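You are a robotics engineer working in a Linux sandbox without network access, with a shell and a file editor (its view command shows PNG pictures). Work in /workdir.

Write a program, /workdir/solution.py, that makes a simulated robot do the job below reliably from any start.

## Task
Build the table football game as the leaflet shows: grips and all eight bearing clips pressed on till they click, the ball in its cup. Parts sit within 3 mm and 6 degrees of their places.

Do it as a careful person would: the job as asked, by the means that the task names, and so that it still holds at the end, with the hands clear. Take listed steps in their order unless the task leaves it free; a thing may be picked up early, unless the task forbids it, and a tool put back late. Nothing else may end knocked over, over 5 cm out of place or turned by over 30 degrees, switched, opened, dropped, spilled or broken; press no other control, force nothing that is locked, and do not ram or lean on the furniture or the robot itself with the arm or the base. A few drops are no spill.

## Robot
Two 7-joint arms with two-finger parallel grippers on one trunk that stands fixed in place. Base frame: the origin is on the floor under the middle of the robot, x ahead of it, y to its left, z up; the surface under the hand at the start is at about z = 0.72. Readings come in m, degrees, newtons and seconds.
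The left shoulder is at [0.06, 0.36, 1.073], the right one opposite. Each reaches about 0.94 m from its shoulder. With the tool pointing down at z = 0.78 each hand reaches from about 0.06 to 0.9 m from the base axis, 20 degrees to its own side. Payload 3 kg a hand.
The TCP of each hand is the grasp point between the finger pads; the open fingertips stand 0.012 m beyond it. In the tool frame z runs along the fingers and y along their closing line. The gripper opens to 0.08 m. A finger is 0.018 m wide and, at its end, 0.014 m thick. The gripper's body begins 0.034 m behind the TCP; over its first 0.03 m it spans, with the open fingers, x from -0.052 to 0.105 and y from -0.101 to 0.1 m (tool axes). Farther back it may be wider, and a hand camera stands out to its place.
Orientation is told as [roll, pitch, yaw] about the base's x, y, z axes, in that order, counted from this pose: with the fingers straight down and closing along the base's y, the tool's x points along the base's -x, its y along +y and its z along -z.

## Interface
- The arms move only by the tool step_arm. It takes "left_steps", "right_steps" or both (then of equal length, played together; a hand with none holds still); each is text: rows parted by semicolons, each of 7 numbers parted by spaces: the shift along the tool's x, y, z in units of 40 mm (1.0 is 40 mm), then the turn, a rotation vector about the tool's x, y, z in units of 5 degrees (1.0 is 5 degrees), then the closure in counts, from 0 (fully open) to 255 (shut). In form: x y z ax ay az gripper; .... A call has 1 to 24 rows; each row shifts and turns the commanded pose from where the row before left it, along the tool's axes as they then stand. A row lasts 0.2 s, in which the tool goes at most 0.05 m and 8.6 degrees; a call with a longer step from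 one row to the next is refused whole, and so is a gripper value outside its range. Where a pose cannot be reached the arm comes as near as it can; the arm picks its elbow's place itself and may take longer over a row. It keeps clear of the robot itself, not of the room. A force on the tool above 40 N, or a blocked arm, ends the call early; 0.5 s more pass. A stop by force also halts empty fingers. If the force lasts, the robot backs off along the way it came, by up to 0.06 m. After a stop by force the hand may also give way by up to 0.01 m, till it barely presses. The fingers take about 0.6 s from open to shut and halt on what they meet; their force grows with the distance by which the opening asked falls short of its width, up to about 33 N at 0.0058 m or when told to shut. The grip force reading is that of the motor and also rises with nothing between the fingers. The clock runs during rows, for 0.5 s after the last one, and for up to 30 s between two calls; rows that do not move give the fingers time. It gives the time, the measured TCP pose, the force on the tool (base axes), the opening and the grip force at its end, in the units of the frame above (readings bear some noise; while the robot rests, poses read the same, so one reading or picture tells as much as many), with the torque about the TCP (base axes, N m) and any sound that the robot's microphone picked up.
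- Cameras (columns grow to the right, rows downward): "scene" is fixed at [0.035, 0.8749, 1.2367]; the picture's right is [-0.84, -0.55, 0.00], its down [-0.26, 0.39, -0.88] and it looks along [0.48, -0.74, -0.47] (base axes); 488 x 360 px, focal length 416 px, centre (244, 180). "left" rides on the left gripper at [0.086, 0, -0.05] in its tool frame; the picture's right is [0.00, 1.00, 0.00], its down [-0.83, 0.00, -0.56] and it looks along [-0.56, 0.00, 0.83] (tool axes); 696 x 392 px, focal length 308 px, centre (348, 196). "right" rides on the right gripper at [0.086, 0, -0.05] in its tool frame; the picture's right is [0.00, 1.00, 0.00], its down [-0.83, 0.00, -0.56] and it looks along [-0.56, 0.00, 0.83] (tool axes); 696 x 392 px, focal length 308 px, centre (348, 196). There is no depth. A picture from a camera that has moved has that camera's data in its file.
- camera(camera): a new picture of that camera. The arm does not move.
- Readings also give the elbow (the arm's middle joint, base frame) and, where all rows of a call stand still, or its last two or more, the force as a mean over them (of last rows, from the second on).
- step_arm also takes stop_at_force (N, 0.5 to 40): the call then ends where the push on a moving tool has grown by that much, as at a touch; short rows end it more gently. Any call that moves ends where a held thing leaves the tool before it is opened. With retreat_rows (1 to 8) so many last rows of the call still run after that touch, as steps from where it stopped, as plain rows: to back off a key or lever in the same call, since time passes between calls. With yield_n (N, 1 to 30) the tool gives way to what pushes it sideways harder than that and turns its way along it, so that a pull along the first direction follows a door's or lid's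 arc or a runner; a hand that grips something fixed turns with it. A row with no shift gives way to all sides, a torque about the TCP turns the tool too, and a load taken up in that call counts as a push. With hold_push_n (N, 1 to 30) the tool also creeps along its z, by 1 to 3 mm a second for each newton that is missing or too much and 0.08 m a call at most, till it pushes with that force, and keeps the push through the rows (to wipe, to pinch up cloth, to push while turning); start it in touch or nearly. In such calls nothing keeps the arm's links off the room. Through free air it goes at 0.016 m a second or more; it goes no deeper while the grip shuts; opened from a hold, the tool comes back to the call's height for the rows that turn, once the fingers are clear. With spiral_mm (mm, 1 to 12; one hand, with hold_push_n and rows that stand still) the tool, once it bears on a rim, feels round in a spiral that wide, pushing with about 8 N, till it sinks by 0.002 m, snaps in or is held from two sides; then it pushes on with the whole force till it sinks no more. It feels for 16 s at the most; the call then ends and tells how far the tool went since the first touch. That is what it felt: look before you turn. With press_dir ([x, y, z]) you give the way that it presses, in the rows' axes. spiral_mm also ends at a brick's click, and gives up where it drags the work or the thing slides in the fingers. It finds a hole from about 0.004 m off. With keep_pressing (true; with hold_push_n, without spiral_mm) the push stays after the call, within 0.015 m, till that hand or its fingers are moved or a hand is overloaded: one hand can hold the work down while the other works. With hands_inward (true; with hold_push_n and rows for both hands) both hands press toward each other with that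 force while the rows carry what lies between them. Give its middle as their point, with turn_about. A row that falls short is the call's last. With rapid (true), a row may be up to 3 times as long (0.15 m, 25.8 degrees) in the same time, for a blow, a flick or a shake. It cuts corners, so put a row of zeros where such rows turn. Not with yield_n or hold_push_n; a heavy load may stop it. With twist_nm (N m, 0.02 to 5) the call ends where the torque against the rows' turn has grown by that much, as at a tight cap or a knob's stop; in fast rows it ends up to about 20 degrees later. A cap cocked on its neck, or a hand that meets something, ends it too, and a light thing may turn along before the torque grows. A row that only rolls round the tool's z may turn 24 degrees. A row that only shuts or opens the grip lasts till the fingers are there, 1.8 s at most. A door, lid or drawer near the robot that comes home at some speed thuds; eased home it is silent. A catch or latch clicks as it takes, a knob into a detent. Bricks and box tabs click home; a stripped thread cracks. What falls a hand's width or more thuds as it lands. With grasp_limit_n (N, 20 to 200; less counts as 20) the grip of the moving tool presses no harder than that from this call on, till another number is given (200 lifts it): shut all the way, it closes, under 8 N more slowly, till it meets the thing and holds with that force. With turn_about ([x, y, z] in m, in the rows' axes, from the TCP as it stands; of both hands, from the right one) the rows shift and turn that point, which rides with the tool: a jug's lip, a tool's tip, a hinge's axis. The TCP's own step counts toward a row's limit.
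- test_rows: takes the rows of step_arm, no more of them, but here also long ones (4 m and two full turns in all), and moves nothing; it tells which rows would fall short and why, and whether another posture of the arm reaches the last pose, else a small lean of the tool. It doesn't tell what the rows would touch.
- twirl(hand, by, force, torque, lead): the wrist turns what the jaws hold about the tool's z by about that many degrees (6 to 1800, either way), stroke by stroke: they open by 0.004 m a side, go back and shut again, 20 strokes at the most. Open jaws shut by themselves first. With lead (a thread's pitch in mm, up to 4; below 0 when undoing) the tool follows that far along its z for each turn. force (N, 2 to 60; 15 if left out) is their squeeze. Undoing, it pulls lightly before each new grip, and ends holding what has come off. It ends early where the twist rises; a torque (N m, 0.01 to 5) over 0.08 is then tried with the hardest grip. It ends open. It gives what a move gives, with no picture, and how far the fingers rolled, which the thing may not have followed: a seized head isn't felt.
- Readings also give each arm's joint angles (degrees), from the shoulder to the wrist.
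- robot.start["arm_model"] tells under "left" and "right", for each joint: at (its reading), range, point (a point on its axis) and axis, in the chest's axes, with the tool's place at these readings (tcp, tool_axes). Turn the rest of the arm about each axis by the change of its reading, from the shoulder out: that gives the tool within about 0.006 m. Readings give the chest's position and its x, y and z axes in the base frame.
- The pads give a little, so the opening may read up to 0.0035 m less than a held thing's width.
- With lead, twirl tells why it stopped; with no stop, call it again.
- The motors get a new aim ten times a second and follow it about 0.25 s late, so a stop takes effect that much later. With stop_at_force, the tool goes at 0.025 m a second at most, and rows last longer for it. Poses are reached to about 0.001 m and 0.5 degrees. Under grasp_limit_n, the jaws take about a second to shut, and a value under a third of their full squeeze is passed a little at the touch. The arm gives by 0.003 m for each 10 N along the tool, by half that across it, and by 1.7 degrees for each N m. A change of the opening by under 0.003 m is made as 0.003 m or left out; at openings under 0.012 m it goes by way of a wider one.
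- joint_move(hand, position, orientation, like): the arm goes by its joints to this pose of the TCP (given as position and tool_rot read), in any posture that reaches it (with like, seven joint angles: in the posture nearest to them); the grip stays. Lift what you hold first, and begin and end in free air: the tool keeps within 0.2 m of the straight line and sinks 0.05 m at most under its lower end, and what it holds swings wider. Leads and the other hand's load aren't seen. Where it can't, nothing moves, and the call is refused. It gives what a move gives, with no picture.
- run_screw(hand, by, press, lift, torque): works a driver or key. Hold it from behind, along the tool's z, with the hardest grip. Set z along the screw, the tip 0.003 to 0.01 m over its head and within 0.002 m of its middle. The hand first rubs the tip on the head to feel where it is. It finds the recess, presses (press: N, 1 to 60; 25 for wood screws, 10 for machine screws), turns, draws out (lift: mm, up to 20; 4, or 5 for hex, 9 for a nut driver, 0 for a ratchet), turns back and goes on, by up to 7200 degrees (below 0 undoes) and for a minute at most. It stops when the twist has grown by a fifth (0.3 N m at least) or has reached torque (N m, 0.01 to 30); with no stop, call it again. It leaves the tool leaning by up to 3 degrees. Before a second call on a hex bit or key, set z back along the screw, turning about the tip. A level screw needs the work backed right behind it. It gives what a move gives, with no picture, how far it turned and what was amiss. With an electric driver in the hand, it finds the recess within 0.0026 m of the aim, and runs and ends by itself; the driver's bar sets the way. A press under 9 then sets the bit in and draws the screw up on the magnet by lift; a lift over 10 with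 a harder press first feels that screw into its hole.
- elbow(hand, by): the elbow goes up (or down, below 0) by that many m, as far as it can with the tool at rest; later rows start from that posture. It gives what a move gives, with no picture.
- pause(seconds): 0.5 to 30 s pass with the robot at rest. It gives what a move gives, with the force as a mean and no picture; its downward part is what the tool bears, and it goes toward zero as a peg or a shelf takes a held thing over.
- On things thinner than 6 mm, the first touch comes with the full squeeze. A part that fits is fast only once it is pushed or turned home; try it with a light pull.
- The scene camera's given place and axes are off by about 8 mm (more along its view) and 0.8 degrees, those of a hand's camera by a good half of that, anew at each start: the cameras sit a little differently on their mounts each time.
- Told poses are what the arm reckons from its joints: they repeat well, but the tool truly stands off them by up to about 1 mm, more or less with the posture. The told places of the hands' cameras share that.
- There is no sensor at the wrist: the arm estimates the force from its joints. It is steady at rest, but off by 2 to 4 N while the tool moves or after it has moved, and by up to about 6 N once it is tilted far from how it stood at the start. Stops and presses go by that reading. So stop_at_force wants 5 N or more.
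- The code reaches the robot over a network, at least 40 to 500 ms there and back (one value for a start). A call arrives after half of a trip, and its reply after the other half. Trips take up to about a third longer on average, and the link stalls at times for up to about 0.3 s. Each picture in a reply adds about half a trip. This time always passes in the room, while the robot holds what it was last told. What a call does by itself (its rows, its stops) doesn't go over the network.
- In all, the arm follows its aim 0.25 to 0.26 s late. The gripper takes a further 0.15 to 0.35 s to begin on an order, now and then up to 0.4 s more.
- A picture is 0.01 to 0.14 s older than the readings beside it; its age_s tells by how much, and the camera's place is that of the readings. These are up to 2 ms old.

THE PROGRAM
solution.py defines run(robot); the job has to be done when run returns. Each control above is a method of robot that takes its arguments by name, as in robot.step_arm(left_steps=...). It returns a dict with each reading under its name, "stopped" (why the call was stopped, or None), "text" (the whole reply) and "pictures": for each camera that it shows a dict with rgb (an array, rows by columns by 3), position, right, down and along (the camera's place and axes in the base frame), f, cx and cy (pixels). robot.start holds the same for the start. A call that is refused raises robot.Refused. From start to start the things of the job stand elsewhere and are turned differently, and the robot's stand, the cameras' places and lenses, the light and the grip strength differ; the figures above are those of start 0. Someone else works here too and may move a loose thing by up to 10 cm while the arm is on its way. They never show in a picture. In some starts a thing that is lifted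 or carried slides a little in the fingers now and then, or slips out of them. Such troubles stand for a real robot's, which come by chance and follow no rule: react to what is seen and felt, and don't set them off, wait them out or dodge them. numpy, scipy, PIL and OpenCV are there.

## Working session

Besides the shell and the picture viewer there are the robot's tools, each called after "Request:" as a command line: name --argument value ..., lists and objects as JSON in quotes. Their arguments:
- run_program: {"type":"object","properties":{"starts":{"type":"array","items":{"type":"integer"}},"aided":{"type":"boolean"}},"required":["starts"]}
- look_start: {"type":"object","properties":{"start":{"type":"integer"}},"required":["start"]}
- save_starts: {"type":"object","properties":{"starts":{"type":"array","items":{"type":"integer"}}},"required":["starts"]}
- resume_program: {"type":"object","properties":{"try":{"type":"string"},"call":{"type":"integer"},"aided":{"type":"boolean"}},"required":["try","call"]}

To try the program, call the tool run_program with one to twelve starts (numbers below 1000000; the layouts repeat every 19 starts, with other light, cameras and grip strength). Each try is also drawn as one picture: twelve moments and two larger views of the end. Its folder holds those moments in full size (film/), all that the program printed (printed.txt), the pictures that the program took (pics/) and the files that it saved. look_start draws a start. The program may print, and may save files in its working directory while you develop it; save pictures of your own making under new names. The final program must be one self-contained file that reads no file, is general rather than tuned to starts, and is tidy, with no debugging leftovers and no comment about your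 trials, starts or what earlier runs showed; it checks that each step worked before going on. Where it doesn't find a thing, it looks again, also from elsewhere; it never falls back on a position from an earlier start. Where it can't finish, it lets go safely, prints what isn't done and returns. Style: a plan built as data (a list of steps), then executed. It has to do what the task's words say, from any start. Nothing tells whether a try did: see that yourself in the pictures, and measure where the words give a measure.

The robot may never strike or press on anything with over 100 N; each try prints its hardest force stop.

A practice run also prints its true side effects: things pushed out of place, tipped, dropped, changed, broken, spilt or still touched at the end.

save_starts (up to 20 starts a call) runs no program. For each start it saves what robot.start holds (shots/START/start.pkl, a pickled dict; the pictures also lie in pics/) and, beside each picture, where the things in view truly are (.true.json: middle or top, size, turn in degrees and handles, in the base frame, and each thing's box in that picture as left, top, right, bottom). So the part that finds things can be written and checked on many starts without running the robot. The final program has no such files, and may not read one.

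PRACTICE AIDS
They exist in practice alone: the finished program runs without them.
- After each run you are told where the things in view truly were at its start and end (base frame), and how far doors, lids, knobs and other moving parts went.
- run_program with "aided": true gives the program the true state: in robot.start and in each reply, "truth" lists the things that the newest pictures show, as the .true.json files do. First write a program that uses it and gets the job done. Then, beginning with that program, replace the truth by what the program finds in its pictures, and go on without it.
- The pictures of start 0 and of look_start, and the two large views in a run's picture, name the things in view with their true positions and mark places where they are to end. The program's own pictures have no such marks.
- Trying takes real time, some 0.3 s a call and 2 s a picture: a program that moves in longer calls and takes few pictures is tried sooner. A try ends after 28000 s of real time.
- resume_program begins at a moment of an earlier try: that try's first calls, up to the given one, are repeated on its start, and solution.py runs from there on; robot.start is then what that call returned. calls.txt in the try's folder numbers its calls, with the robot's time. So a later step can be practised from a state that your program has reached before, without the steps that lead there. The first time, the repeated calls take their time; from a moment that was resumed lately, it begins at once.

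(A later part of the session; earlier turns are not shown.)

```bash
        socket.enter([(x, aside) for x in (-0.4, -1.2, -2.2)], 4.8, -2.5, 1.6)
        self.finish(step, hand, socket.seat)

    def lay_rod(self, step):
        hand, socket = self.bring(step)
        socket.enter(OFFSETS["rod"], 23, -3, 2)
        self.finish(step, hand, socket.seat)

    def press_on(self, hand, inward):
        """Pushes harder and harder, giving way to the sides, till it clicks or the force is at its limit."""
        rest, start = hand.force, hand.T
        while not hand.clicked and gap(start, hand.T)[0] < 0.016:
            force = hand.force - rest
            push = -force @ inward
            if push > CLICK_LIMIT or hand.play([pose(inward * 1.5 * MM + (force + push * inward) * 0.06 * MM) @ hand.aim])["stopped"]:
                break
        log('pressed', hand.clicked, f'{-(hand.force - rest) @ inward:.0f}N', f'{gap(start, hand.T)[0] * 1000:.1f}mm')  # DBG

    def press_clip(self, step):
        hand, socket = self.bring(step)
        socket.enter(OFFSETS["clip"], 15, -2, 5)
        self.press_on(hand, socket.inward)
        hand.move(hand.T, settle=True)
        if not hand.clicked:
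            raise Trouble("the clip did not click")
        self.finish(step, hand, socket.seat)

    def press_grip(self, step):
        """The other hand's shut fingers stand behind the rod's cap and take the push."""
        hand, socket = self.bring(step)
        brace = self.other(hand)
        rod = socket.seat @ shift(y=-(BARE_END + 28 - BORE) * MM)
        behind = [rod @ tool((0, (CAP_END - 9) * MM, PAD), yaw) for yaw in (90, -90)]
        stand = behind[self.effort(brace, np.array(behind), np.array([0, 0.5])).argmin()]
        brace.set_opening(0, now=False)
        self.travel(brace, self.hover(brace, pose(socket.inward * 0.007) @ stand), alone=False)
        if brace.feel(pose(socket.inward * 0.007) @ stand) or brace.feel(stand):
            raise Trouble("the bracing hand met something")
        if hand.feel(socket.tool(0, 0, BORE + 6)):
            raise Trouble("the grip met something")
        socket.enter(OFFSETS["grip"], BORE + 6, -6, 12)
        self.press_on(hand, socket.inward)
        home = self.frame.T @ seats(step)[0][0]
        hand.move(socket.tool(0, 0, 0), settle=True)
        brace.move(pose(socket.inward * 0.003) @ stand, self.hover(brace, pose(socket.inward * 0.003) @ stand))
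        if not hand.clicked:
            raise Trouble("the grip did not click")
        hand.feel(socket.tool(0, 0, (socket.seat - home)[:3, 3] @ socket.inward / MM))
        self.finish(step, hand, home)

    def measure_rod(self, step, view):
        """How far (m) a rod has slid from its middle position, and how far (degrees) its men lean."""
        rod = self.built[Step("lay_rod", *step.rod)]
        seat = self.frame.T @ rod_seat(*step.rod)
        others = [item for item in self.scene() if item[0] is not rod.shape]
        freedom = np.array([0.5 * MM, 6 * MM, 0.3 * MM, 1e-6, 8 * DEG, 1e-6])
        starts = [seat @ shift(y=y * MM) @ turn("y", lean) for y, lean in product((0, -9, 9), (0, -14, 14))]
        best = max((fit(view, rod.shape, T, freedom, (10, 6, 4, 2), others, T) for T in starts), key=lambda result: result.score)
        six = twist(inv(seat) @ best.T)
        log('rod', f'{best.score:.2f}', best.count, f'{six[1] * 1000:.1f}mm {six[4] / DEG:.1f}deg')  # DBG
        show(view, [(rod.shape, best.T)], 'rod')  # DBG
        if best.score < 0.45:
            raise Trouble("the rod is not seen in its bearings")
        return six[1], six[4] / DEG

    def straighten(self, step):
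        """Pinching a man stands him upright; then the rod is slid to the middle."""
        grasps = [grasp_at((0, y, 4), yaw, 0, 10.8, 22, roll=0) for y, yaw in product(MEN[step.rod[0]], (90, -90))]
        rod = self.built[Step("lay_rod", *step.rod)]
        relief = Relief([item for item in self.scene() if item[0] is not rod.shape], self.ground)
        ways = self.any_ways(grasps)
        way = ways[self.pick_costs([self.frame.T @ rod.T], ways, relief).argmin()]
        hand = way.hand
        for _ in range(4):
            hand.set_opening(0.08, now=False)
            self.travel(hand, raised(self.frame.T @ rod.T @ way.grasp.T, 0.1))
            view = hand.view()
            T = self.measure_frame(hand, view)
            if T is None:
                continue
            slide, lean = self.measure_rod(step, view)
            if abs(slide) < 1.5 * MM and abs(lean) < 3.5:
                return
            goal = T @ rod.T @ shift(y=slide) @ way.grasp.T
            hand.set_opening(way.grasp.opening, now=False)
            hand.move(self.hover(hand, goal))
            if hand.feel(goal):
                raise Trouble("the hand met something on its way to the rod")
            hand.set_opening(0)
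            hand.feel(T @ rod.T @ way.grasp.T, 0.003, 10)
            hand.set_opening(way.grasp.opening)
            hand.move(self.hover(hand, hand.aim))
        raise Trouble("the rod does not stay straight")

    def place_ball(self, step):
        hand, socket = self.bring(step)
        socket.enter([(0, 0)], 9, -3, 4)
        self.finish(step, hand, socket.seat)

    def clear_hands(self, step):
        for hand in self.hands:
            if not hand.parked:
                self.park(hand)

    def recover(self):
        """After a trouble: frees both hands and looks at the place again."""
        self.bad_trips.append(self.last_trip)
        where = self.last_trip[0].T[:3, 3]
        for hand in self.hands:
            if hand.held and hand.opening < hand.held.grasp.width - 0.003:
                hand.held = None
            if not hand.held and not hand.parked:
                hand.set_opening(min(0.08, hand.opening + 0.008))
            if at(hand.aim, self.bulk(hand))[:, 2].min() < SAFE_LEVEL:
                hand.feel(self.hover(hand, hand.aim), force=15)
        for hand in self.hands:
            load = hand.held
            if load:
                place = None if load.kind in MEN else self.choose_spot(hand, load, load.grasp, self.any_ways(building_grasps(load.kind)))
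                self.set_down(hand, load.home if place is None else place)
        self.look_again(where)


E
cat > dev/parts/j_plan.py <<'E'
# ---------------------------------------------------------------- the plan

RODS = sorted(SLOTS, key=lambda rod: rod[1] != "red")
PLAN = [
    Step("look_round"),
    *(Step("lower_goal", "goal", team) for team in ("red", "blue")),
    Step("make_room"),
    *(Step("lay_rod", *rod) for rod in RODS),
    *(Step("press_clip", "clip", rod=rod, wall=wall) for wall in (1, -1) for rod in SLOTS),
    *(Step("press_grip", "grip", rod[1], rod) for rod in RODS),
    *(Step("straighten", rod=rod) for rod in SLOTS),
    Step("place_ball", "ball"),
    Step("clear_hands"),
]
TRIES = 5


def carry_out(builder, step):
    """Tries a step till it has worked; tells whether it has."""
    builder.bad_trips.clear()
    for attempt in range(TRIES):
        try:
            if attempt and builder.ground is not None:
                builder.recover()
            getattr(builder, step.action)(step)
            return True
        except Trouble as trouble:
            print(f"{step}: {trouble}")
            log('TROUBLE', step, trouble)  # DBG
    return False


def run(robot):
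    builder = Builder(robot)
    for number, step in enumerate(PLAN):
        if not carry_out(builder, step):
            print("Not done:", "; ".join(map(str, PLAN[number:])))
            return
    print("The game is built.")
E
sh dev/build.sh
cat > dev/t_plan.py <<'E'
"""offline: plans every step on the detected worlds"""
import sys; sys.path.insert(0,'/workdir/dev')
from top import *
from multiprocessing import Pool
cv2.setNumThreads(1)
class R:
    Refused=Exception
    def __init__(s,n): s.start=pickle.load(open(f'/workdir/shots/{n}/start.pkl','rb'))
class Dry(Builder):
    out=''
    def search(s,enough,rounds=2): pass
    def take(s,hand,thing,grasp):
        s.cost=s.pick_costs([thing.T],[Way(0,hand,grasp)],s.relief(thing))[0,0]
        s.things.remove(thing); hand.held=Load(thing.kind,thing.team,inv(grasp.shut),thing.score,0,grasp); return True
    def set_down(s,hand,place):
        l=hand.held; hand.held=None; s.things.append(Thing(l.kind,l.team,place,l.score)); s.out+=f' <{l.kind[:2]}{s.cost:.1f}>'
def plan(W,n=0):
    shop=Dry(R(n)); shop.frame=W[0]; shop.things=[t for t in W[1:] if t.kind not in LOOSE]; shop.note([t for t in W[1:] if t.kind in LOOSE]); t0=time.time()
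    for step in PLAN:
        try:
            if step.action=='make_room': shop.make_room(step)
            if not step.kind: continue
            way=shop.fetch(step); way.hand.held=None; shop.built[step]=Thing(step.kind,step.team,seats(step)[0][0])
            if shop.cost>2.2 or way.cost>2.2: shop.out+=f' {step.kind[:2]}{shop.cost:.1f}/{way.cost:.1f}'
        except Trouble as e: shop.out+=f' [{e}]'
    return f'{time.time()-t0:.0f}s'+shop.out
def one(n): return f'{n}: '+plan(world(n),n)
if __name__=='__main__':
    with Pool(2) as p:
        for l in p.imap(one,[int(a) for a in sys.argv[1:]] or range(19)): print(l,flush=True)
E
export OMP_NUM_THREADS=1 OPENBLAS_NUM_THREADS=1; python dev/t_find.py | cut -c1-200; python dev/t_plan.py
```

```text
0 17s clips8| | extra 
1 17s clips8| | extra grip:0.64@0.44,0.60
2 23s clips8| | extra 
3 18s clips8| | extra grip:0.63@0.44,0.60 clip:0.72 clip:0.72 clip:0.73 ball:0.51
4 20s clips8| ball:0.67/0.6 | extra clip:0.54 clip:0.52
5 20s clips8| | extra ring:0.59@0.41,0.38
6 23s clips7| goalyaw180/543 MISS bearing clip[0.493, -0.068] | extra 
7 21s clips8| | extra 
8 21s clips9| | extra clip:0.72
9 23s clips8| goalyaw-180/1018 keeper:0.67/1.5 | extra 
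10 18s clips8| gripdir6 clip:0.66/0.4 | extra ring:0.76 clip:0.68@0.43,0.45
11 19s clips8| | extra clip:0.65@0.47,0.43 ring:0.80
12 22s clips7| MISS bearing clip[0.43, -0.122] | extra ring:0.79 clip:0.54
13 21s clips8| MISS bearing clip[0.568, -0.148] | extra clip:0.75
14 19s clips8| | extra clip:0.71
15 17s clips8| | extra 
16 16s clips7| ball:0.67/1.0 | extra 
17 20s clips8| grip:0.95/4.3 ball:0.57/1.1 | extra 
18 18s clips7| MISS bearing clip[0.644, -0.123] | extra clip:0.58@0.64,-0.13
0: 10s go2.2/0.1 <gr0.6> <gr0.8> <cl0.0> <cl2.0> <cl2.3> cl3.4/0.0 <gr1.8> gr2.6/0.4
1: 10s <gr0.8> <gr1.3> <cl1.1> <cl1.5> <cl0.5> <cl0.3> <ba1.0>
2: 9s <go1.8> <cl1.9> [there is no room to take the clip] <cl1.6> [there is no room to take the clip] [there is no room to take the clip] [there is no room to take the clip] <cl2.6> [there is no room to take the clip] [there is no room to take the clip]
3: 7s <gr2.0> <cl0.0> <cl1.5> [there is no room to take the clip] cl2.3/0.0
4: 8s go2.2/0.1 go2.5/0.3 <gr2.1> <gr0.5> <cl0.3> <cl0.3> [there is no room to take the ball]
5: 8s go2.2/0.0 <gr0.5> <gr1.6> <cl2.5> <cl1.8>
6: 9s <go0.3> <gr2.0> <gr0.8> <cl0.0> <cl0.5> [there is no room to take the clip] <cl2.0> [no  clip is to be seen] [no  clip is to be seen]
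7: 8s <gr1.2> <cl1.1> <cl2.4> <cl1.6> [there is no room to take the clip] [there is no room to take the clip] [there is no room to take the clip] [there is no room to take the clip] [there is no room to take the clip] [there is no room to take the clip] [there is no room to take the clip]
8: 7s go2.4/0.3 <gr1.4> <gr0.8> <cl2.1> [there is no room to take the clip] [there is no room to take the clip] [there is no room to take the clip] [there is no room to take the clip] [there is no room to take the clip]
9: 8s <gr0.8> <gr0.5> <gr1.9> [there is no room to take the clip] <cl1.6> [there is no room to take the clip] [there is no room to take the clip] [there is no room to take the clip] [there is no room to take the clip] [there is no room to take the clip] [there is no room to take the clip]
10: 9s <gr1.1> <gr0.5> <gr0.5> <cl1.3> <cl1.3> cl2.2/0.4 <cl2.4>
11: 13s <gr0.8> <gr1.1> <gr0.5> <gr0.5> <cl0.5> <cl3.0> <cl0.3> <ba1.1> <cl4.4> <gr0.0> <gr0.0> gr2.8/0.6 <gr0.3>
12: 11s <gr3.3> <gr0.9> <gr1.8> <cl0.8> <cl2.3> <cl0.6> [there is no room to take the clip] <cl2.4> cl2.8/0.0 [no  clip is to be seen] <gr0.9> <gr0.6> [there is no room to take the ball]
13: 8s go2.2/0.0 <gr0.3> <gr0.8> <cl1.3> [there is no room to take the clip] <cl0.8> <cl2.5> [there is no room to take the clip] [there is no room to take the clip] [there is no room to take the clip] [there is no room to take the clip]
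14: 9s <gr0.8> <gr0.5> <gr1.4> <cl0.0> <cl1.8> <cl4.5> <cl0.5> cl2.5/0.0
15: 9s go2.2/0.7 <gr1.3> <gr1.7> <cl0.3> <cl1.0> <cl1.6> <cl2.1> cl3.8/0.0 ba4.0/0.3
16: 9s go3.0/0.4 <gr2.0> <gr1.4> <gr0.8> <gr1.9> <cl1.6> <cl0.6> [no  clip is to be seen]
17: 8s <go3.8> <gr0.5> <gr0.5> <cl1.3> [no  ball is to be seen]
18: 8s <gr1.2> <gr1.2> <gr0.5> <cl0.3> <cl1.3> <cl0.8> [no  clip is to be seen]
```

```bash
cd /workdir; ls; ls dev dev/parts; wc -l dev/parts/*
```

```text
dev
pics
runs
shots
solution.py
start0
tmp
dev:
__pycache__
arm.py
base.py
base2.py
build.sh
fitdims.py
fitframe.py
fitrod.py
harness.py
mont.py
off.py
parts
sol.py
t_cal.py
t_cmd.py
t_find.py
t_plan.py
t_plan0.py
top.py
tr.sh
vis.py

dev/parts:
a_geometry.py
b_models.py
c_vision.py
d_find.py
e_arm.py
f_grasps.py
g_shop.py
h_handling.py
i_builder.py
j_plan.py
z_debug.py
   84 dev/parts/a_geometry.py
  182 dev/parts/b_models.py
  270 dev/parts/c_vision.py
  175 dev/parts/d_find.py
  234 dev/parts/e_arm.py
   99 dev/parts/f_grasps.py
  223 dev/parts/g_shop.py
  181 dev/parts/h_handling.py
  216 dev/parts/i_builder.py
   39 dev/parts/j_plan.py
    2 dev/parts/z_debug.py
 1705 total
```

```bash
cd /workdir/dev/parts; cat a_*.py b_*.py
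```

```text
"""Builds the table football game in the leaflet's order: goals, rods, bearing clips, grips, ball.

Every part is a small solid model that is fitted to the hand cameras' pictures. The same models
make a height map against which grasps and paths are checked. Lengths in the models are in mm,
all others in m; poses are 4 x 4 matrices in the base frame unless said otherwise.
"""
from dataclasses import dataclass
from functools import cache, cached_property
from itertools import product

import cv2
import numpy as np
from scipy.optimize import least_squares
from scipy.spatial.transform import Rotation

MM, DEG = 1e-3, np.pi / 180
TABLE = 0.72
SIDES = {"left": 1, "right": -1}


class Trouble(Exception):
    """An action did not work; the step may be tried again."""


# ---------------------------------------------------------------- poses

def pose(position=(0, 0, 0), rotation=np.eye(3)):
    T = np.eye(4)
    T[:3, :3], T[:3, 3] = rotation, position
    return T


def shift(x=0.0, y=0.0, z=0.0):
    return pose((x, y, z))


def raised(T, by):
    return shift(z=by) @ T


def turn(axes, *degrees):
    angles = degrees if len(degrees) > 1 else degrees[0]
    return pose(rotation=Rotation.from_euler(axes, angles, degrees=True).as_matrix())


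def inv(T):
    return pose(-T[:3, :3].T @ T[:3, 3], T[:3, :3].T)


def at(T, points):
    return np.asarray(points, float) @ T[:3, :3].T + T[:3, 3]


def nudge(six):
    """The pose of a shift and a rotation vector."""
    return pose(six[:3], Rotation.from_rotvec(six[3:]).as_matrix())


def twist(T):
    return np.r_[T[:3, 3], Rotation.from_matrix(T[:3, :3]).as_rotvec()]


def gap(A, B):
    """Distance (m) and angle (degrees) between two poses."""
    six = twist(inv(A) @ B)
    return np.linalg.norm(six[:3]), np.linalg.norm(six[3:]) / DEG


def heading(T):
    return np.arctan2(T[1, 0] - T[0, 1], T[0, 0] + T[1, 1]) / DEG


def levelled(T):
    """A pose as if it stood flat on the table."""
    return shift(*T[:2, 3], TABLE) @ turn("z", heading(T))


DOWN = turn("y", 180)


def tool(position, yaw=0.0, pitch=0.0):
    return pose(position) @ turn("z", yaw) @ turn("y", pitch) @ DOWN


# ---------------------------------------------------------------- solid models

# The edges of what is "shiny" (steel, goal posts) are not used for fitting.
PAINTS = {"table": (125, 130, 128), "wood": (185, 150, 100), "green": (35, 105, 45), "red": (170, 35, 42),
          "blue": (40, 72, 160), "black": (40, 40, 43), "white": (215, 215, 212), "shiny": (170, 172, 176)}
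PAINT = {name: number for number, name in enumerate(PAINTS)}
RGB = np.array(list(PAINTS.values()), float)


class Solid:
    """The convex body between two like polygons."""

    def __init__(self, first, second, paint):
        a, b = np.array(first, float) * MM, np.array(second, float) * MM
        a_next, b_next, n = np.roll(a, -1, 0), np.roll(b, -1, 0), len(a)
        self.paint = PAINT[paint]
        self.points = np.vstack([a, b])
        self.middle = self.points.mean(0)
        self.radius = np.linalg.norm(self.points - self.middle, axis=1).max()
        lids = [np.cross(p[1] - p[0], p[2] - p[0]) for p in (a, b)]
        normals, on_face = np.vstack([np.cross(a_next - a, b - a), *lids]), np.vstack([a, a[0], b[0]])
        outward = np.sign(((on_face - self.middle) * normals).sum(1))
        self.normals = normals * (outward / np.linalg.norm(normals, axis=1))[:, None]
        self.offsets = (self.normals * on_face).sum(1)
        self.edges = np.vstack([np.stack(ends, 1) for ends in ((a, a_next), (b, b_next), (a, b))])
        k = np.arange(n)
        self.edge_faces = np.c_[np.tile(k, 3), np.r_[np.full(n, n), np.full(n, n + 1), (k - 1) % n]]


class Shape:
    """Solids, a floor whose own edges are not to be seen, and white lines on that floor."""

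    def __init__(self, solids, floor=(), lines=()):
        lines = np.array(lines, float).reshape(-1, 2, 3) * MM
        aside = np.cross([0, 0, 1], np.diff(lines, axis=1))
        aside *= 1.1 * MM / np.linalg.norm(aside, axis=2, keepdims=True)
        borders = np.vstack([lines + aside, (lines - aside)[:, ::-1]])
        self.solids = [*solids, *floor]
        self.points = np.vstack([s.points for s in solids])
        self.middle = (self.points.min(0) + self.points.max(0)) / 2
        self.edges = np.vstack([s.edges for s in solids] + [borders])
        self.edge_normals = np.vstack([s.normals[s.edge_faces] for s in solids]
                                      + [np.tile([0, 0, 1.0], (len(borders), 2, 1))])
        self.is_line = np.arange(len(self.edges)) >= len(self.edges) - len(borders)


def rectangle(x0, x1, y0, y1, z):
    return [(x0, y0, z), (x1, y0, z), (x1, y1, z), (x0, y1, z)]


def box(x0, x1, y0, y1, z0, z1, paint):
    return Solid(rectangle(x0, x1, y0, y1, z0), rectangle(x0, x1, y0, y1, z1), paint)


def drum(axis, start, end, radius, paint, centre=(0, 0), sides=16, end_radius=None):
    """A prism or cone along an axis (0, 1 or 2); the radius is that across its flats."""
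    angles = (np.arange(sides) + 0.5) * 2 * np.pi / sides
    unit = np.c_[np.cos(angles), np.sin(angles)] / np.cos(np.pi / sides) ** (1 if sides <= 8 else 0.5)
    return Solid(np.insert(centre + radius * unit, axis, start, axis=1),
                 np.insert(centre + (end_radius or radius) * unit, axis, end, axis=1), paint)


SLOTS = {("keeper", "red"): -100, ("striker", "blue"): -34, ("striker", "red"): 34, ("keeper", "blue"): 100}
MEN = {"keeper": (0,), "striker": (-33, 33)}
WALL, WALL_TOP, ROD_LEVEL, CAP_END, BARE_END = 91, 77.6, 61.5, -123, 149


def frame_model():
    """x runs to the blue end, y to the wall with the cup, z up from the table."""
    solids = [box(-173, 173, -97, 97, 0, 12.7, "wood"), drum(2, WALL_TOP, 86, 12.4, "black", (0, WALL), 20)]
    floor = [box(-135.3, 135.3, -85, 85, 12.7, 15.7, "green")]
    angles = np.linspace(0, 2 * np.pi, 41)
    circle = 28.2 * np.c_[np.cos(angles), np.sin(angles)]
    lines = [((0, -80.9), (0, 80.9)), *zip(circle[:-1], circle[1:])]
    for y in (-1, 1):
        solids.append(box(-147, 147, y * 85.03, y * 97.03, 12.7, 58.5, "wood"))
        for half, low, high in ((3.64, 58.5, 66.7), (7.17, 66.7, WALL_TOP)):
            cuts = [-147, *(slot + k * half for slot in SLOTS.values() for k in (-1, 1)), 147]
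            solids += [box(a, b, y * 85.03, y * 97.03, low, high, "wood") for a, b in zip(cuts[::2], cuts[1::2])]
        lines.append(((-132.9, y * 80.9), (132.9, y * 80.9)))
    for x, team in ((-1, "red"), (1, "blue")):
        solids.append(box(x * 169.6, x * 173, -29.8, 29.8, 12.7, 20.4, team))
        floor.append(box(x * 91, x * 131.8, -45.8, 45.8, 15.7, 15.72, team))
        lines.append(((x * 89.9, -46.9), (x * 89.9, 46.9)))
        for y in (-1, 1):
            solids += [box(x * 135.3, x * 147, y * 29.8, y * 85, 12.7, 65.4, team),
                       box(x * 147, x * 173, y * 29.8, y * 33.5, 12.7, 20.4, team)]
            lines += [((x * 89.9, y * 46.9), (x * 132.9, y * 46.9)), ((x * 132.9, y * 50), (x * 132.9, y * 80.9))]
    return Shape(solids, floor, [[(*end, 15.75) for end in line] for line in lines])


def rack_model():
    return Shape([box(-50, 50, -100, 100, 0, 4.3, "wood"),
                  *(box(-50, 50, y * 83.4, y * 93, 4.3, 52, "wood") for y in (-1, 1)),
                  *(box(a, b, y * 83.4, y * 93, 52, 59, "wood")
                    for y in (-1, 1) for a, b in ((-50, -33.6), (-26.4, 26.4), (33.6, 50)))])


def rod_model(men, team):
    """y runs along the axis to the bare end, z to the men's heads."""
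    solids = [drum(1, CAP_END + 6.7, BARE_END, 3, "shiny", sides=12), drum(1, CAP_END, CAP_END + 6.7, 5, "black"),
              *(drum(1, y - 5, y + 5, 6.8, "black") for y in (-58.2, 58.2))]
    for y in men:
        solids += [box(-5.4, 5.4, y - 8.6, y + 8.6, -12, 9.5, team), box(-2.4, 2.4, y - 3.8, y + 3.8, -35.3, -21.6, team),
                   box(-4.3, 4.3, y - 6.3, y + 6.3, -21.6, -12, "white"), box(-3.4, 3.4, y - 6.2, y + 6.2, -43, -35.3, "black"),
                   drum(2, 9.5, 16.5, 5.3, "white", (0, y), 10), drum(2, 16.5, 20, 5.3, "white", (0, y), 10, 2)]
    return Shape(solids)


def goal_model(team):
    """The mouth faces +x."""
    return Shape([box(-16.5, 12.7, -28.8, 28.8, 44, 47.6, team), box(-16.5, -13.7, -26.1, 26.1, 0, 44, team),
                  *(box(-16.5, 12.7, y * 26.1, y * 28.8, 0, 44, team) for y in (-1, 1)),
                  *(box(12.7, 16.5, y * 25, y * 28.8, 0, 44, "shiny") for y in (-1, 1)),
                  box(12.7, 16.5, -28.8, 28.8, 44, 47.6, "shiny")])


def clip_model():
    """x runs along the wall that it straddles."""
    return Shape([box(-13, 13, -9.4, 9.4, 11, 17, "black"), box(-6.75, 6.75, -6.2, 6.2, 0, 11, "black"),
                  Solid(rectangle(-13, 13, -9.4, 9.4, 17), rectangle(-12, 12, -8.4, 8.4, 18), "black"),
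                  *(box(-13, 13, y * 6.6, y * 9.4, 0, 11, "black") for y in (-1, 1))])


def grip_model(team):
    """The bore opens toward -y."""
    return Shape([drum(1, -28, 24, 10, team, sides=8), drum(1, 24, 28, 10, team, sides=8, end_radius=8)])


def ball_model():
    angles = np.radians(np.linspace(-80, 80, 9))
    heights, radii = 10.05 * np.sin(angles), 10.05 * np.cos(angles)
    return Shape([drum(2, heights[k], heights[k + 1], radii[k], "white", end_radius=radii[k + 1]) for k in range(8)])


def leaflet_model():
    """A board that leans back from its lower edge, in strips for the height map."""
    return Shape([Solid(rectangle(0.5 * w, 0.5 * w + 20, -213, 213, 0), rectangle(0.5 * w, 0.5 * w + 20, -213, 213, 0.866 * w + 9), "white")
                  for w in range(0, 307, 10)])


@cache
def model(kind, team=""):
    if kind in MEN:
        return rod_model(MEN[kind], team)
    if kind == "ring":
        return Shape([drum(2, 0, 8.4, 12.4, "black", sides=20)])
    if team:
        return {"goal": goal_model, "grip": grip_model}[kind](team)
    return {"frame": frame_model, "rack": rack_model, "clip": clip_model, "ball": ball_model,
            "leaflet": leaflet_model}[kind]()


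def fingers_model(opening):
    """A generous hull of the fingers, in the tool frame."""
    inner = opening / MM / 2
    return Shape([Solid(rectangle(-10, 10, y * inner, y * (inner + 17), 13),
                        rectangle(-14, 14, y * inner, y * (inner + 36), -40), "black") for y in (-1, 1)])


@dataclass(eq=False)
class Thing:
    """score tells how well it fits the pictures, lead how strongly they speak against its being turned end for end."""
    kind: str
    team: str
    T: np.ndarray
    score: float = 0.0
    lead: float = 0.0

    @property
    def shape(self):
        return model(self.kind, self.team)

    @property
    def middle(self):
        return at(self.T, self.shape.middle)


def scene_of(things):
    return [(thing.shape, thing.T) for thing in things]
```

```bash
cd /workdir/dev/parts; cat c_*.py
```

```text
# ---------------------------------------------------------------- pictures

def ramp(values, low, high):
    return np.clip((values - low) / (high - low), 0, 1)


def cast(scene, eye, rays):
    """Depth, paint and normal where each ray first meets the scene, a list of (shape, pose)."""
    depth, paint, normal = np.full(len(rays), np.inf), np.zeros(len(rays), int), np.zeros((len(rays), 3))
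    length = np.linalg.norm(rays, axis=1)
    for shape, T in scene:
        origin, ways = at(inv(T), eye), rays @ T[:3, :3]
        for solid in shape.solids:
            to_middle = solid.middle - origin
            near = np.flatnonzero(to_middle @ to_middle - (ways @ to_middle / length) ** 2 < solid.radius ** 2)
            if not len(near):
                continue
            slope = ways[near] @ solid.normals.T
            meets = (solid.offsets - solid.normals @ origin) / np.where(np.abs(slope) < 1e-12, 1e-12, slope)
            entries = np.where(slope < 0, meets, -np.inf)
            entry = entries.max(1)
            hit = (entry > 0) & (entry < np.where(slope >= 0, meets, np.inf).min(1)) & (entry < depth[near])
            depth[near[hit]], paint[near[hit]] = entry[hit], solid.paint
            normal[near[hit]] = solid.normals[entries[hit].argmax(1)] @ T[:3, :3].T
    return depth, paint, normal


@dataclass
class Outline:
    """Points of a model's visible edges: in the model, in the picture, and how the picture agrees."""
    points: np.ndarray
    pixels: np.ndarray
    normals: np.ndarray
    paints: np.ndarray
    offsets: np.ndarray = None
    strength: np.ndarray = None


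class View:
    """One picture of a hand camera."""

    def __init__(self, picture, mount_error, hand):
        self.image = picture["rgb"].astype(np.float32)
        self.size = np.array(self.image.shape[1::-1])
        self.f, self.centre = picture["f"], np.array([picture["cx"], picture["cy"]]) - 0.5
        axes = Rotation.from_matrix(np.c_[picture["right"], picture["down"], picture["along"]])
        self.told = pose(picture["position"], axes.as_matrix())
        self.T = self.told @ mount_error
        self.hand = hand

    @property
    def eye(self):
        return self.T[:3, 3]

    def project(self, points):
        seen = at(inv(self.T), points)
        return self.centre + self.f * seen[..., :2] / np.maximum(seen[..., 2:], 0.01), seen[..., 2]

    def rays(self, pixels):
        flat = (np.reshape(pixels, (-1, 2)) - self.centre) / self.f
        return np.c_[flat, np.ones(len(flat))] @ self.T[:3, :3].T

    def on_level(self, pixels, z):
        rays = self.rays(pixels)
        return self.eye + rays * ((z - self.eye[2]) / np.minimum(rays[:, 2], -1e-3))[:, None]

    def inside(self, pixels, margin=3):
        return ((pixels > margin) & (pixels < self.size - 1 - margin)).all(-1)

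    def sample(self, pixels):
        pixels = pixels.astype(np.float32)
        return cv2.remap(self.image, pixels[..., 0], pixels[..., 1], cv2.INTER_LINEAR, borderMode=cv2.BORDER_REPLICATE)

    def paint(self, canvas, scene, corner=(0, 0), scale=1):
        """Draws the scene's paint numbers, far solids first."""
        solids = [(solid, T) for shape, T in scene for solid in shape.solids]
        solids.sort(key=lambda item: at(item[1], item[0].middle)[2])
        for solid, T in solids:
            pixels, depth = self.project(at(T, solid.points))
            if depth.max() > 0.01:
                hull = cv2.convexHull(np.round(16 * (pixels - corner) / scale).astype(np.int32))
                cv2.fillConvexPoly(canvas, hull, solid.paint, shift=4)
        return canvas

    def covered(self, scene):
        return self.paint(np.zeros(self.size[::-1], np.uint8), scene) > 0

    @cached_property
    def colours(self):
        """For each paint, how much every pixel looks like it (0 to 1)."""
        logs = np.log(cv2.GaussianBlur(self.image, (0, 0), 0.8) + 8)
        warm, cold, light = logs[..., 0] - logs[..., 1], logs[..., 2] - logs[..., 1], logs.mean(2)
        plain = (np.abs(warm) < 0.3) & (np.abs(cold) < 0.18) & (light > np.median(light) - 0.3)
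        warm, cold = warm - np.median(warm[plain]), cold - np.median(cold[plain])
        maps = {"red": ramp(warm + 0.7 * np.minimum(cold, 0), 0.25, 0.5), "blue": ramp(cold, 0.18, 0.36),
                "green": ramp(np.minimum(-warm, -cold), 0.12, 0.32)}
        maps["wood"] = ramp(warm - cold, 0.2, 0.36) * ramp(warm, 0, 0.08) * (1 - maps["red"])
        grey = 1 - np.maximum.reduce(list(maps.values()))
        level = np.median(light[plain])
        maps["vivid"] = (1 - grey) * (logs.max(2) > level)
        small = cv2.resize((45 * np.where(grey > 0.5, light, level)).astype(np.uint8), None, fx=0.25, fy=0.25)
        width = int(np.clip(0.011 * self.f / (self.eye[2] - TABLE), 5, 30))
        ground = cv2.resize(cv2.medianBlur(small, 2 * width + 1), tuple(self.size)) / np.float32(45)
        maps["black"] = grey * ramp(ground - light, 0.12, 0.36)
        maps["white"] = grey * ramp(light - ground, 0.04, 0.2)
        return maps

    @cached_property
    def slopes(self):
        """Which way the picture changes at each pixel; about of unit length on a sharp edge."""
        light = cv2.GaussianBlur(np.log(self.image + 8).mean(2), (0, 0), 0.8)
        slopes = np.dstack([cv2.Sobel(light, -1, *order) / 8 for order in ((1, 0), (0, 1))])
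        return slopes / (cv2.dilate(np.linalg.norm(slopes, axis=2), np.ones((3, 3))) + 0.025)[..., None]

    def outline(self, shape, T, others, spacing=3.0, creases=False):
        """The colour borders and painted lines that this view should show of a shape."""
        facing = np.einsum("ekj,ej->ek", shape.edge_normals, at(inv(T), self.eye) - shape.edges[:, 0]) > 0
        sharp = (shape.edge_normals[:, 0] * shape.edge_normals[:, 1]).sum(1) < 0.9
        ends, depth = self.project(at(T, shape.edges))
        spans = shape.edges[:, 1] - shape.edges[:, 0]
        length = np.minimum(np.linalg.norm(spans, axis=1) * self.f / np.maximum(depth.mean(1), 0.06),
                            np.linalg.norm(ends[:, 1] - ends[:, 0], axis=1))
        shown = facing.any(1) & (sharp | ~facing.all(1) | shape.is_line) & (depth.max(1) > 0.03) & (length > 1)
        counts = np.where(shown, np.maximum(1, length // spacing), 0).astype(int)
        edge = np.repeat(np.arange(len(counts)), counts)
        share = (np.arange(len(edge)) - np.repeat(np.cumsum(counts) - counts, counts) + 0.5) / counts[edge]
        points = shape.edges[edge, 0] + spans[edge] * share[:, None]
        pixels, depth = self.project(at(T, points))
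        keep = (depth > 0.03) & self.inside(pixels)
        edge, points, pixels, depth = edge[keep], points[keep], pixels[keep], depth[keep]
        along = self.project(at(T, points + 1e-3 * spans[edge]))[0] - pixels
        normals = along[:, ::-1] * [-1, 1] / (np.linalg.norm(along, axis=1, keepdims=True) + 1e-12)

        def beside(scene, *steps):
            hits = cast(scene, self.eye, self.rays(np.vstack([pixels + step * normals for step in steps])))
            return [values.reshape(len(steps), len(pixels), *values.shape[1:]) for values in hits]

        others = [*others, *self.hand]
        met, paints, faces = beside([(shape, T), *others], 0, -1.3, 1.3)
        visible = (met[0] > depth - 0.6 * MM) & (beside(others, -3, 3)[0].min(0) > depth - 3 * MM)
        border = (paints[1] != paints[2]) & (paints[1:] != PAINT["shiny"]).all(0)
        crease = creases & (paints[1] == paints[2]) & ((faces[1] * faces[2]).sum(1) < 0.75)
        use = visible & (border | crease | shape.is_line[edge])
        paints[1:, shape.is_line[edge]] = [[PAINT["green"]], [PAINT["white"]]]
        return Outline(points[use], pixels[use], normals[use], paints[1:, use].T)

    def search(self, outline, reach):
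        """Finds, across each outline point, the nearest edge with the right change of colour."""
        outline.offsets, outline.strength = np.zeros((2, len(outline.points)))
        if not len(outline.points):
            return outline
        steps = np.arange(-np.ceil(reach) - 4, np.ceil(reach) + 4.01, 0.5)
        grid = outline.pixels[:, None] + steps[:, None] * outline.normals[:, None]
        along = (outline.normals[:, ::-1] * [1, -1])[:, None]
        profile = cv2.GaussianBlur(sum(self.sample(grid + k * along) for k in (-1, 0, 1)) / 3, (5, 1), 1.0)
        change = profile[:, 4:] - profile[:, :-4]
        wanted = RGB[outline.paints[:, 1]] - RGB[outline.paints[:, 0]]
        wanted -= 0.75 * wanted.mean(1, keepdims=True) * (np.ptp(wanted, axis=1) > 40)[:, None]
        size = np.linalg.norm(wanted, axis=1, keepdims=True)
        score = np.where(size > 1, np.einsum("nsc,nc->ns", change, wanted / (size + 1e-9)), np.linalg.norm(change, axis=2))
        # What stands out of its surroundings is a real edge; a shadow's soft border does not.
        crisp = score[:, 5:-5] - np.maximum(score[:, 10:] + score[:, :-10], 0) / 2
        steps, before, here, after = steps[7:-7], score[:, 4:-6], score[:, 5:-5], score[:, 6:-4]
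        peak = (here >= before) & (here > after) & (np.abs(steps) <= reach)
        best = np.arange(len(here)), np.where(peak, crisp / (1 + (steps / reach) ** 2), -1e9).argmax(1)
        bend = np.minimum(before[best] - 2 * here[best] + after[best], -1e-6)
        outline.offsets = steps[best[1]] + np.clip(0.25 * (before[best] - after[best]) / bend, -0.5, 0.5)
        outline.strength = np.where(peak[best], crisp[best], 0)
        return outline


def spread(xy=0.0, z=0.0, tilt=0.0, yaw=0.0):
    """How far (mm, degrees) a pose may be off along and about the base's axes."""
    return np.array([xy * MM, xy * MM, z * MM, tilt * DEG, tilt * DEG, yaw * DEG]) + 1e-6


@dataclass
class Fit:
    T: np.ndarray
    score: float
    count: int
    information: np.ndarray


def fit(view, shape, T, freedom, reaches=(6, 4, 2.5, 2), others=(), pivot=None, creases=False):
    """Moves a shape till its outline lies on the picture's edges; the score is the share that does.

    freedom holds the likely sizes of the shifts along and the turns about the pivot's axes.
    """
    pivot = pose(T[:3, 3]) if pivot is None else pivot
    local, six = inv(pivot) @ T, np.zeros(6)
    for reach in reaches:
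        placed = pivot @ nudge(six)
        found = view.search(view.outline(shape, placed @ local, others, creases=creases), reach)
        points = at(local, found.points)
        seen = at(inv(view.T) @ placed, points)
        slope = np.c_[found.normals, -(found.normals * seen[:, :2]).sum(1) / seen[:, 2]] * view.f / seen[:, 2:]
        slope = slope @ view.T[:3, :3].T
        J = np.c_[slope @ pivot[:3, :3], np.cross(points, slope @ placed[:3, :3])]
        step, trust = np.zeros(6), ramp(found.strength, 4, 10)
        for scale in (reach / 2, reach / 3, reach / 4, reach / 5, reach / 5):
            weights = trust / (1 + ((found.offsets - J @ step) / scale) ** 2)
            information = J.T @ (J * weights[:, None])
            step = np.linalg.solve(information + np.diag(freedom ** -2.0),
                                   J.T @ (weights * found.offsets) - six / freedom ** 2)
        six += step
    rounding = np.maximum(0, 0.5 * MM * view.f / seen[:, 2] - 0.4)
    agrees = trust * (1 - ramp(np.abs(found.offsets - J @ step) - rounding, 0.5, 1.3))
    return Fit(pivot @ nudge(six) @ local, agrees.sum() / (len(agrees) + 2), len(agrees), information)


def scan(view, maps, shape, guesses, reach):
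    """Slides each guessed pose over the colour maps by up to reach (m); gives (score, pose), best first."""
    results = []
    for T in guesses:
        middle = at(T, shape.middle)
        pixel, depth = view.project(middle)
        pixels = np.clip(view.project(at(T, shape.points))[0], -200, view.size + 200)
        scale = max(1, int(np.sqrt(np.prod(np.ptp(pixels, axis=0))) / 40))
        corner, slack = np.floor(pixels.min(0)) - 4 * scale, int(reach * view.f / depth / scale) + 1
        size = (np.ptp(pixels, axis=0) / scale).astype(int) + 10
        stencil = view.paint(np.zeros(size[::-1], np.uint8), [(shape, T)], corner, scale)
        window = np.c_[scale * np.eye(2), corner - slack * scale]
        total = 0
        for name, colour in maps.items():
            inner = (stencil == PAINT[name]).astype(np.float32)
            rim = cv2.dilate(inner, np.ones((5, 5))) - inner
            patch = cv2.warpAffine(colour, window, tuple(size + 2 * slack), flags=cv2.INTER_LINEAR | cv2.WARP_INVERSE_MAP)
            total += cv2.matchTemplate(patch, inner / (inner.sum() + 1) - rim / (rim.sum() + 1), cv2.TM_CCORR) / len(maps)
        if len(shape.solids) < 8:
            edges = view.outline(shape, T, [], max(2, np.ptp(pixels, axis=0).max() / 16), creases=True)
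            steps = np.mgrid[-slack:slack + 1, -slack:slack + 1].reshape(2, -1).T[:, ::-1] * scale
            if len(edges.points):
                there = (edges.pixels + steps[:, None]).astype(np.float32)
                slopes = cv2.remap(view.slopes, there, None, cv2.INTER_LINEAR)
                total = 0.5 * total + (np.einsum("snk,nk->sn", slopes, edges.normals) ** 2).mean(1).reshape(total.shape)
        _, score, _, place = cv2.minMaxLoc(total)
        moved = view.on_level(pixel + (np.array(place) - slack) * scale, middle[2])[0]
        results.append((score, pose(moved - middle) @ T))
    return sorted(results, key=lambda result: -result[0])


def likeness(view, shape, T, others):
    """How many more of a shape's pixels have their colour than lack it."""
    pixels = view.project(at(T, shape.points))[0]
    low, high = np.clip([pixels.min(0), pixels.max(0) + 1], 0, view.size - 1).astype(int)
    grid = np.mgrid[low[0]:high[0], low[1]:high[1]].reshape(2, -1).T
    depth, paints, _ = cast([(shape, T)], view.eye, view.rays(grid))
    paints[depth > cast([*others, *view.hand], view.eye, view.rays(grid))[0]] = PAINT["table"]
    return sum((2 * view.colours[name][tuple(grid[paints == PAINT[name]].T[::-1])] - 1).sum()
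               for name in ("red", "blue", "black"))


def bore_evidence(view, T, others):
    """Above 0 where the end of a grip that the view shows agrees with the bore being at -y."""
    end = np.sign(at(inv(T), view.eye)[1])
    face = T @ shift(y=end * 28 * MM)
    eye = at(inv(face), view.eye)
    distance = np.linalg.norm(eye)
    area = end * eye[1] / distance * (view.f * 3.4 * MM / distance) ** 2
    spots = np.array([(x, 0, z) for x, z in product(np.linspace(-6, 6, 13), repeat=2) if np.hypot(x, z) < 6.6]) * MM
    pixels, depth = view.project(at(face, spots))
    if area < 2 or not view.inside(pixels).all() or (cast([*others, *view.hand], view.eye, view.rays(pixels))[0] < depth).any():
        return 0.0
    light = np.log(view.sample(pixels[None])[0].max(1) + 8)
    middle = np.linalg.norm(spots, axis=1) < 3.1 * MM
    dip = np.percentile(light[~middle], 40) - np.percentile(light[middle], 20)
    return -end * np.clip(dip - 0.12, -0.1, 0.2) * 10 * area
```

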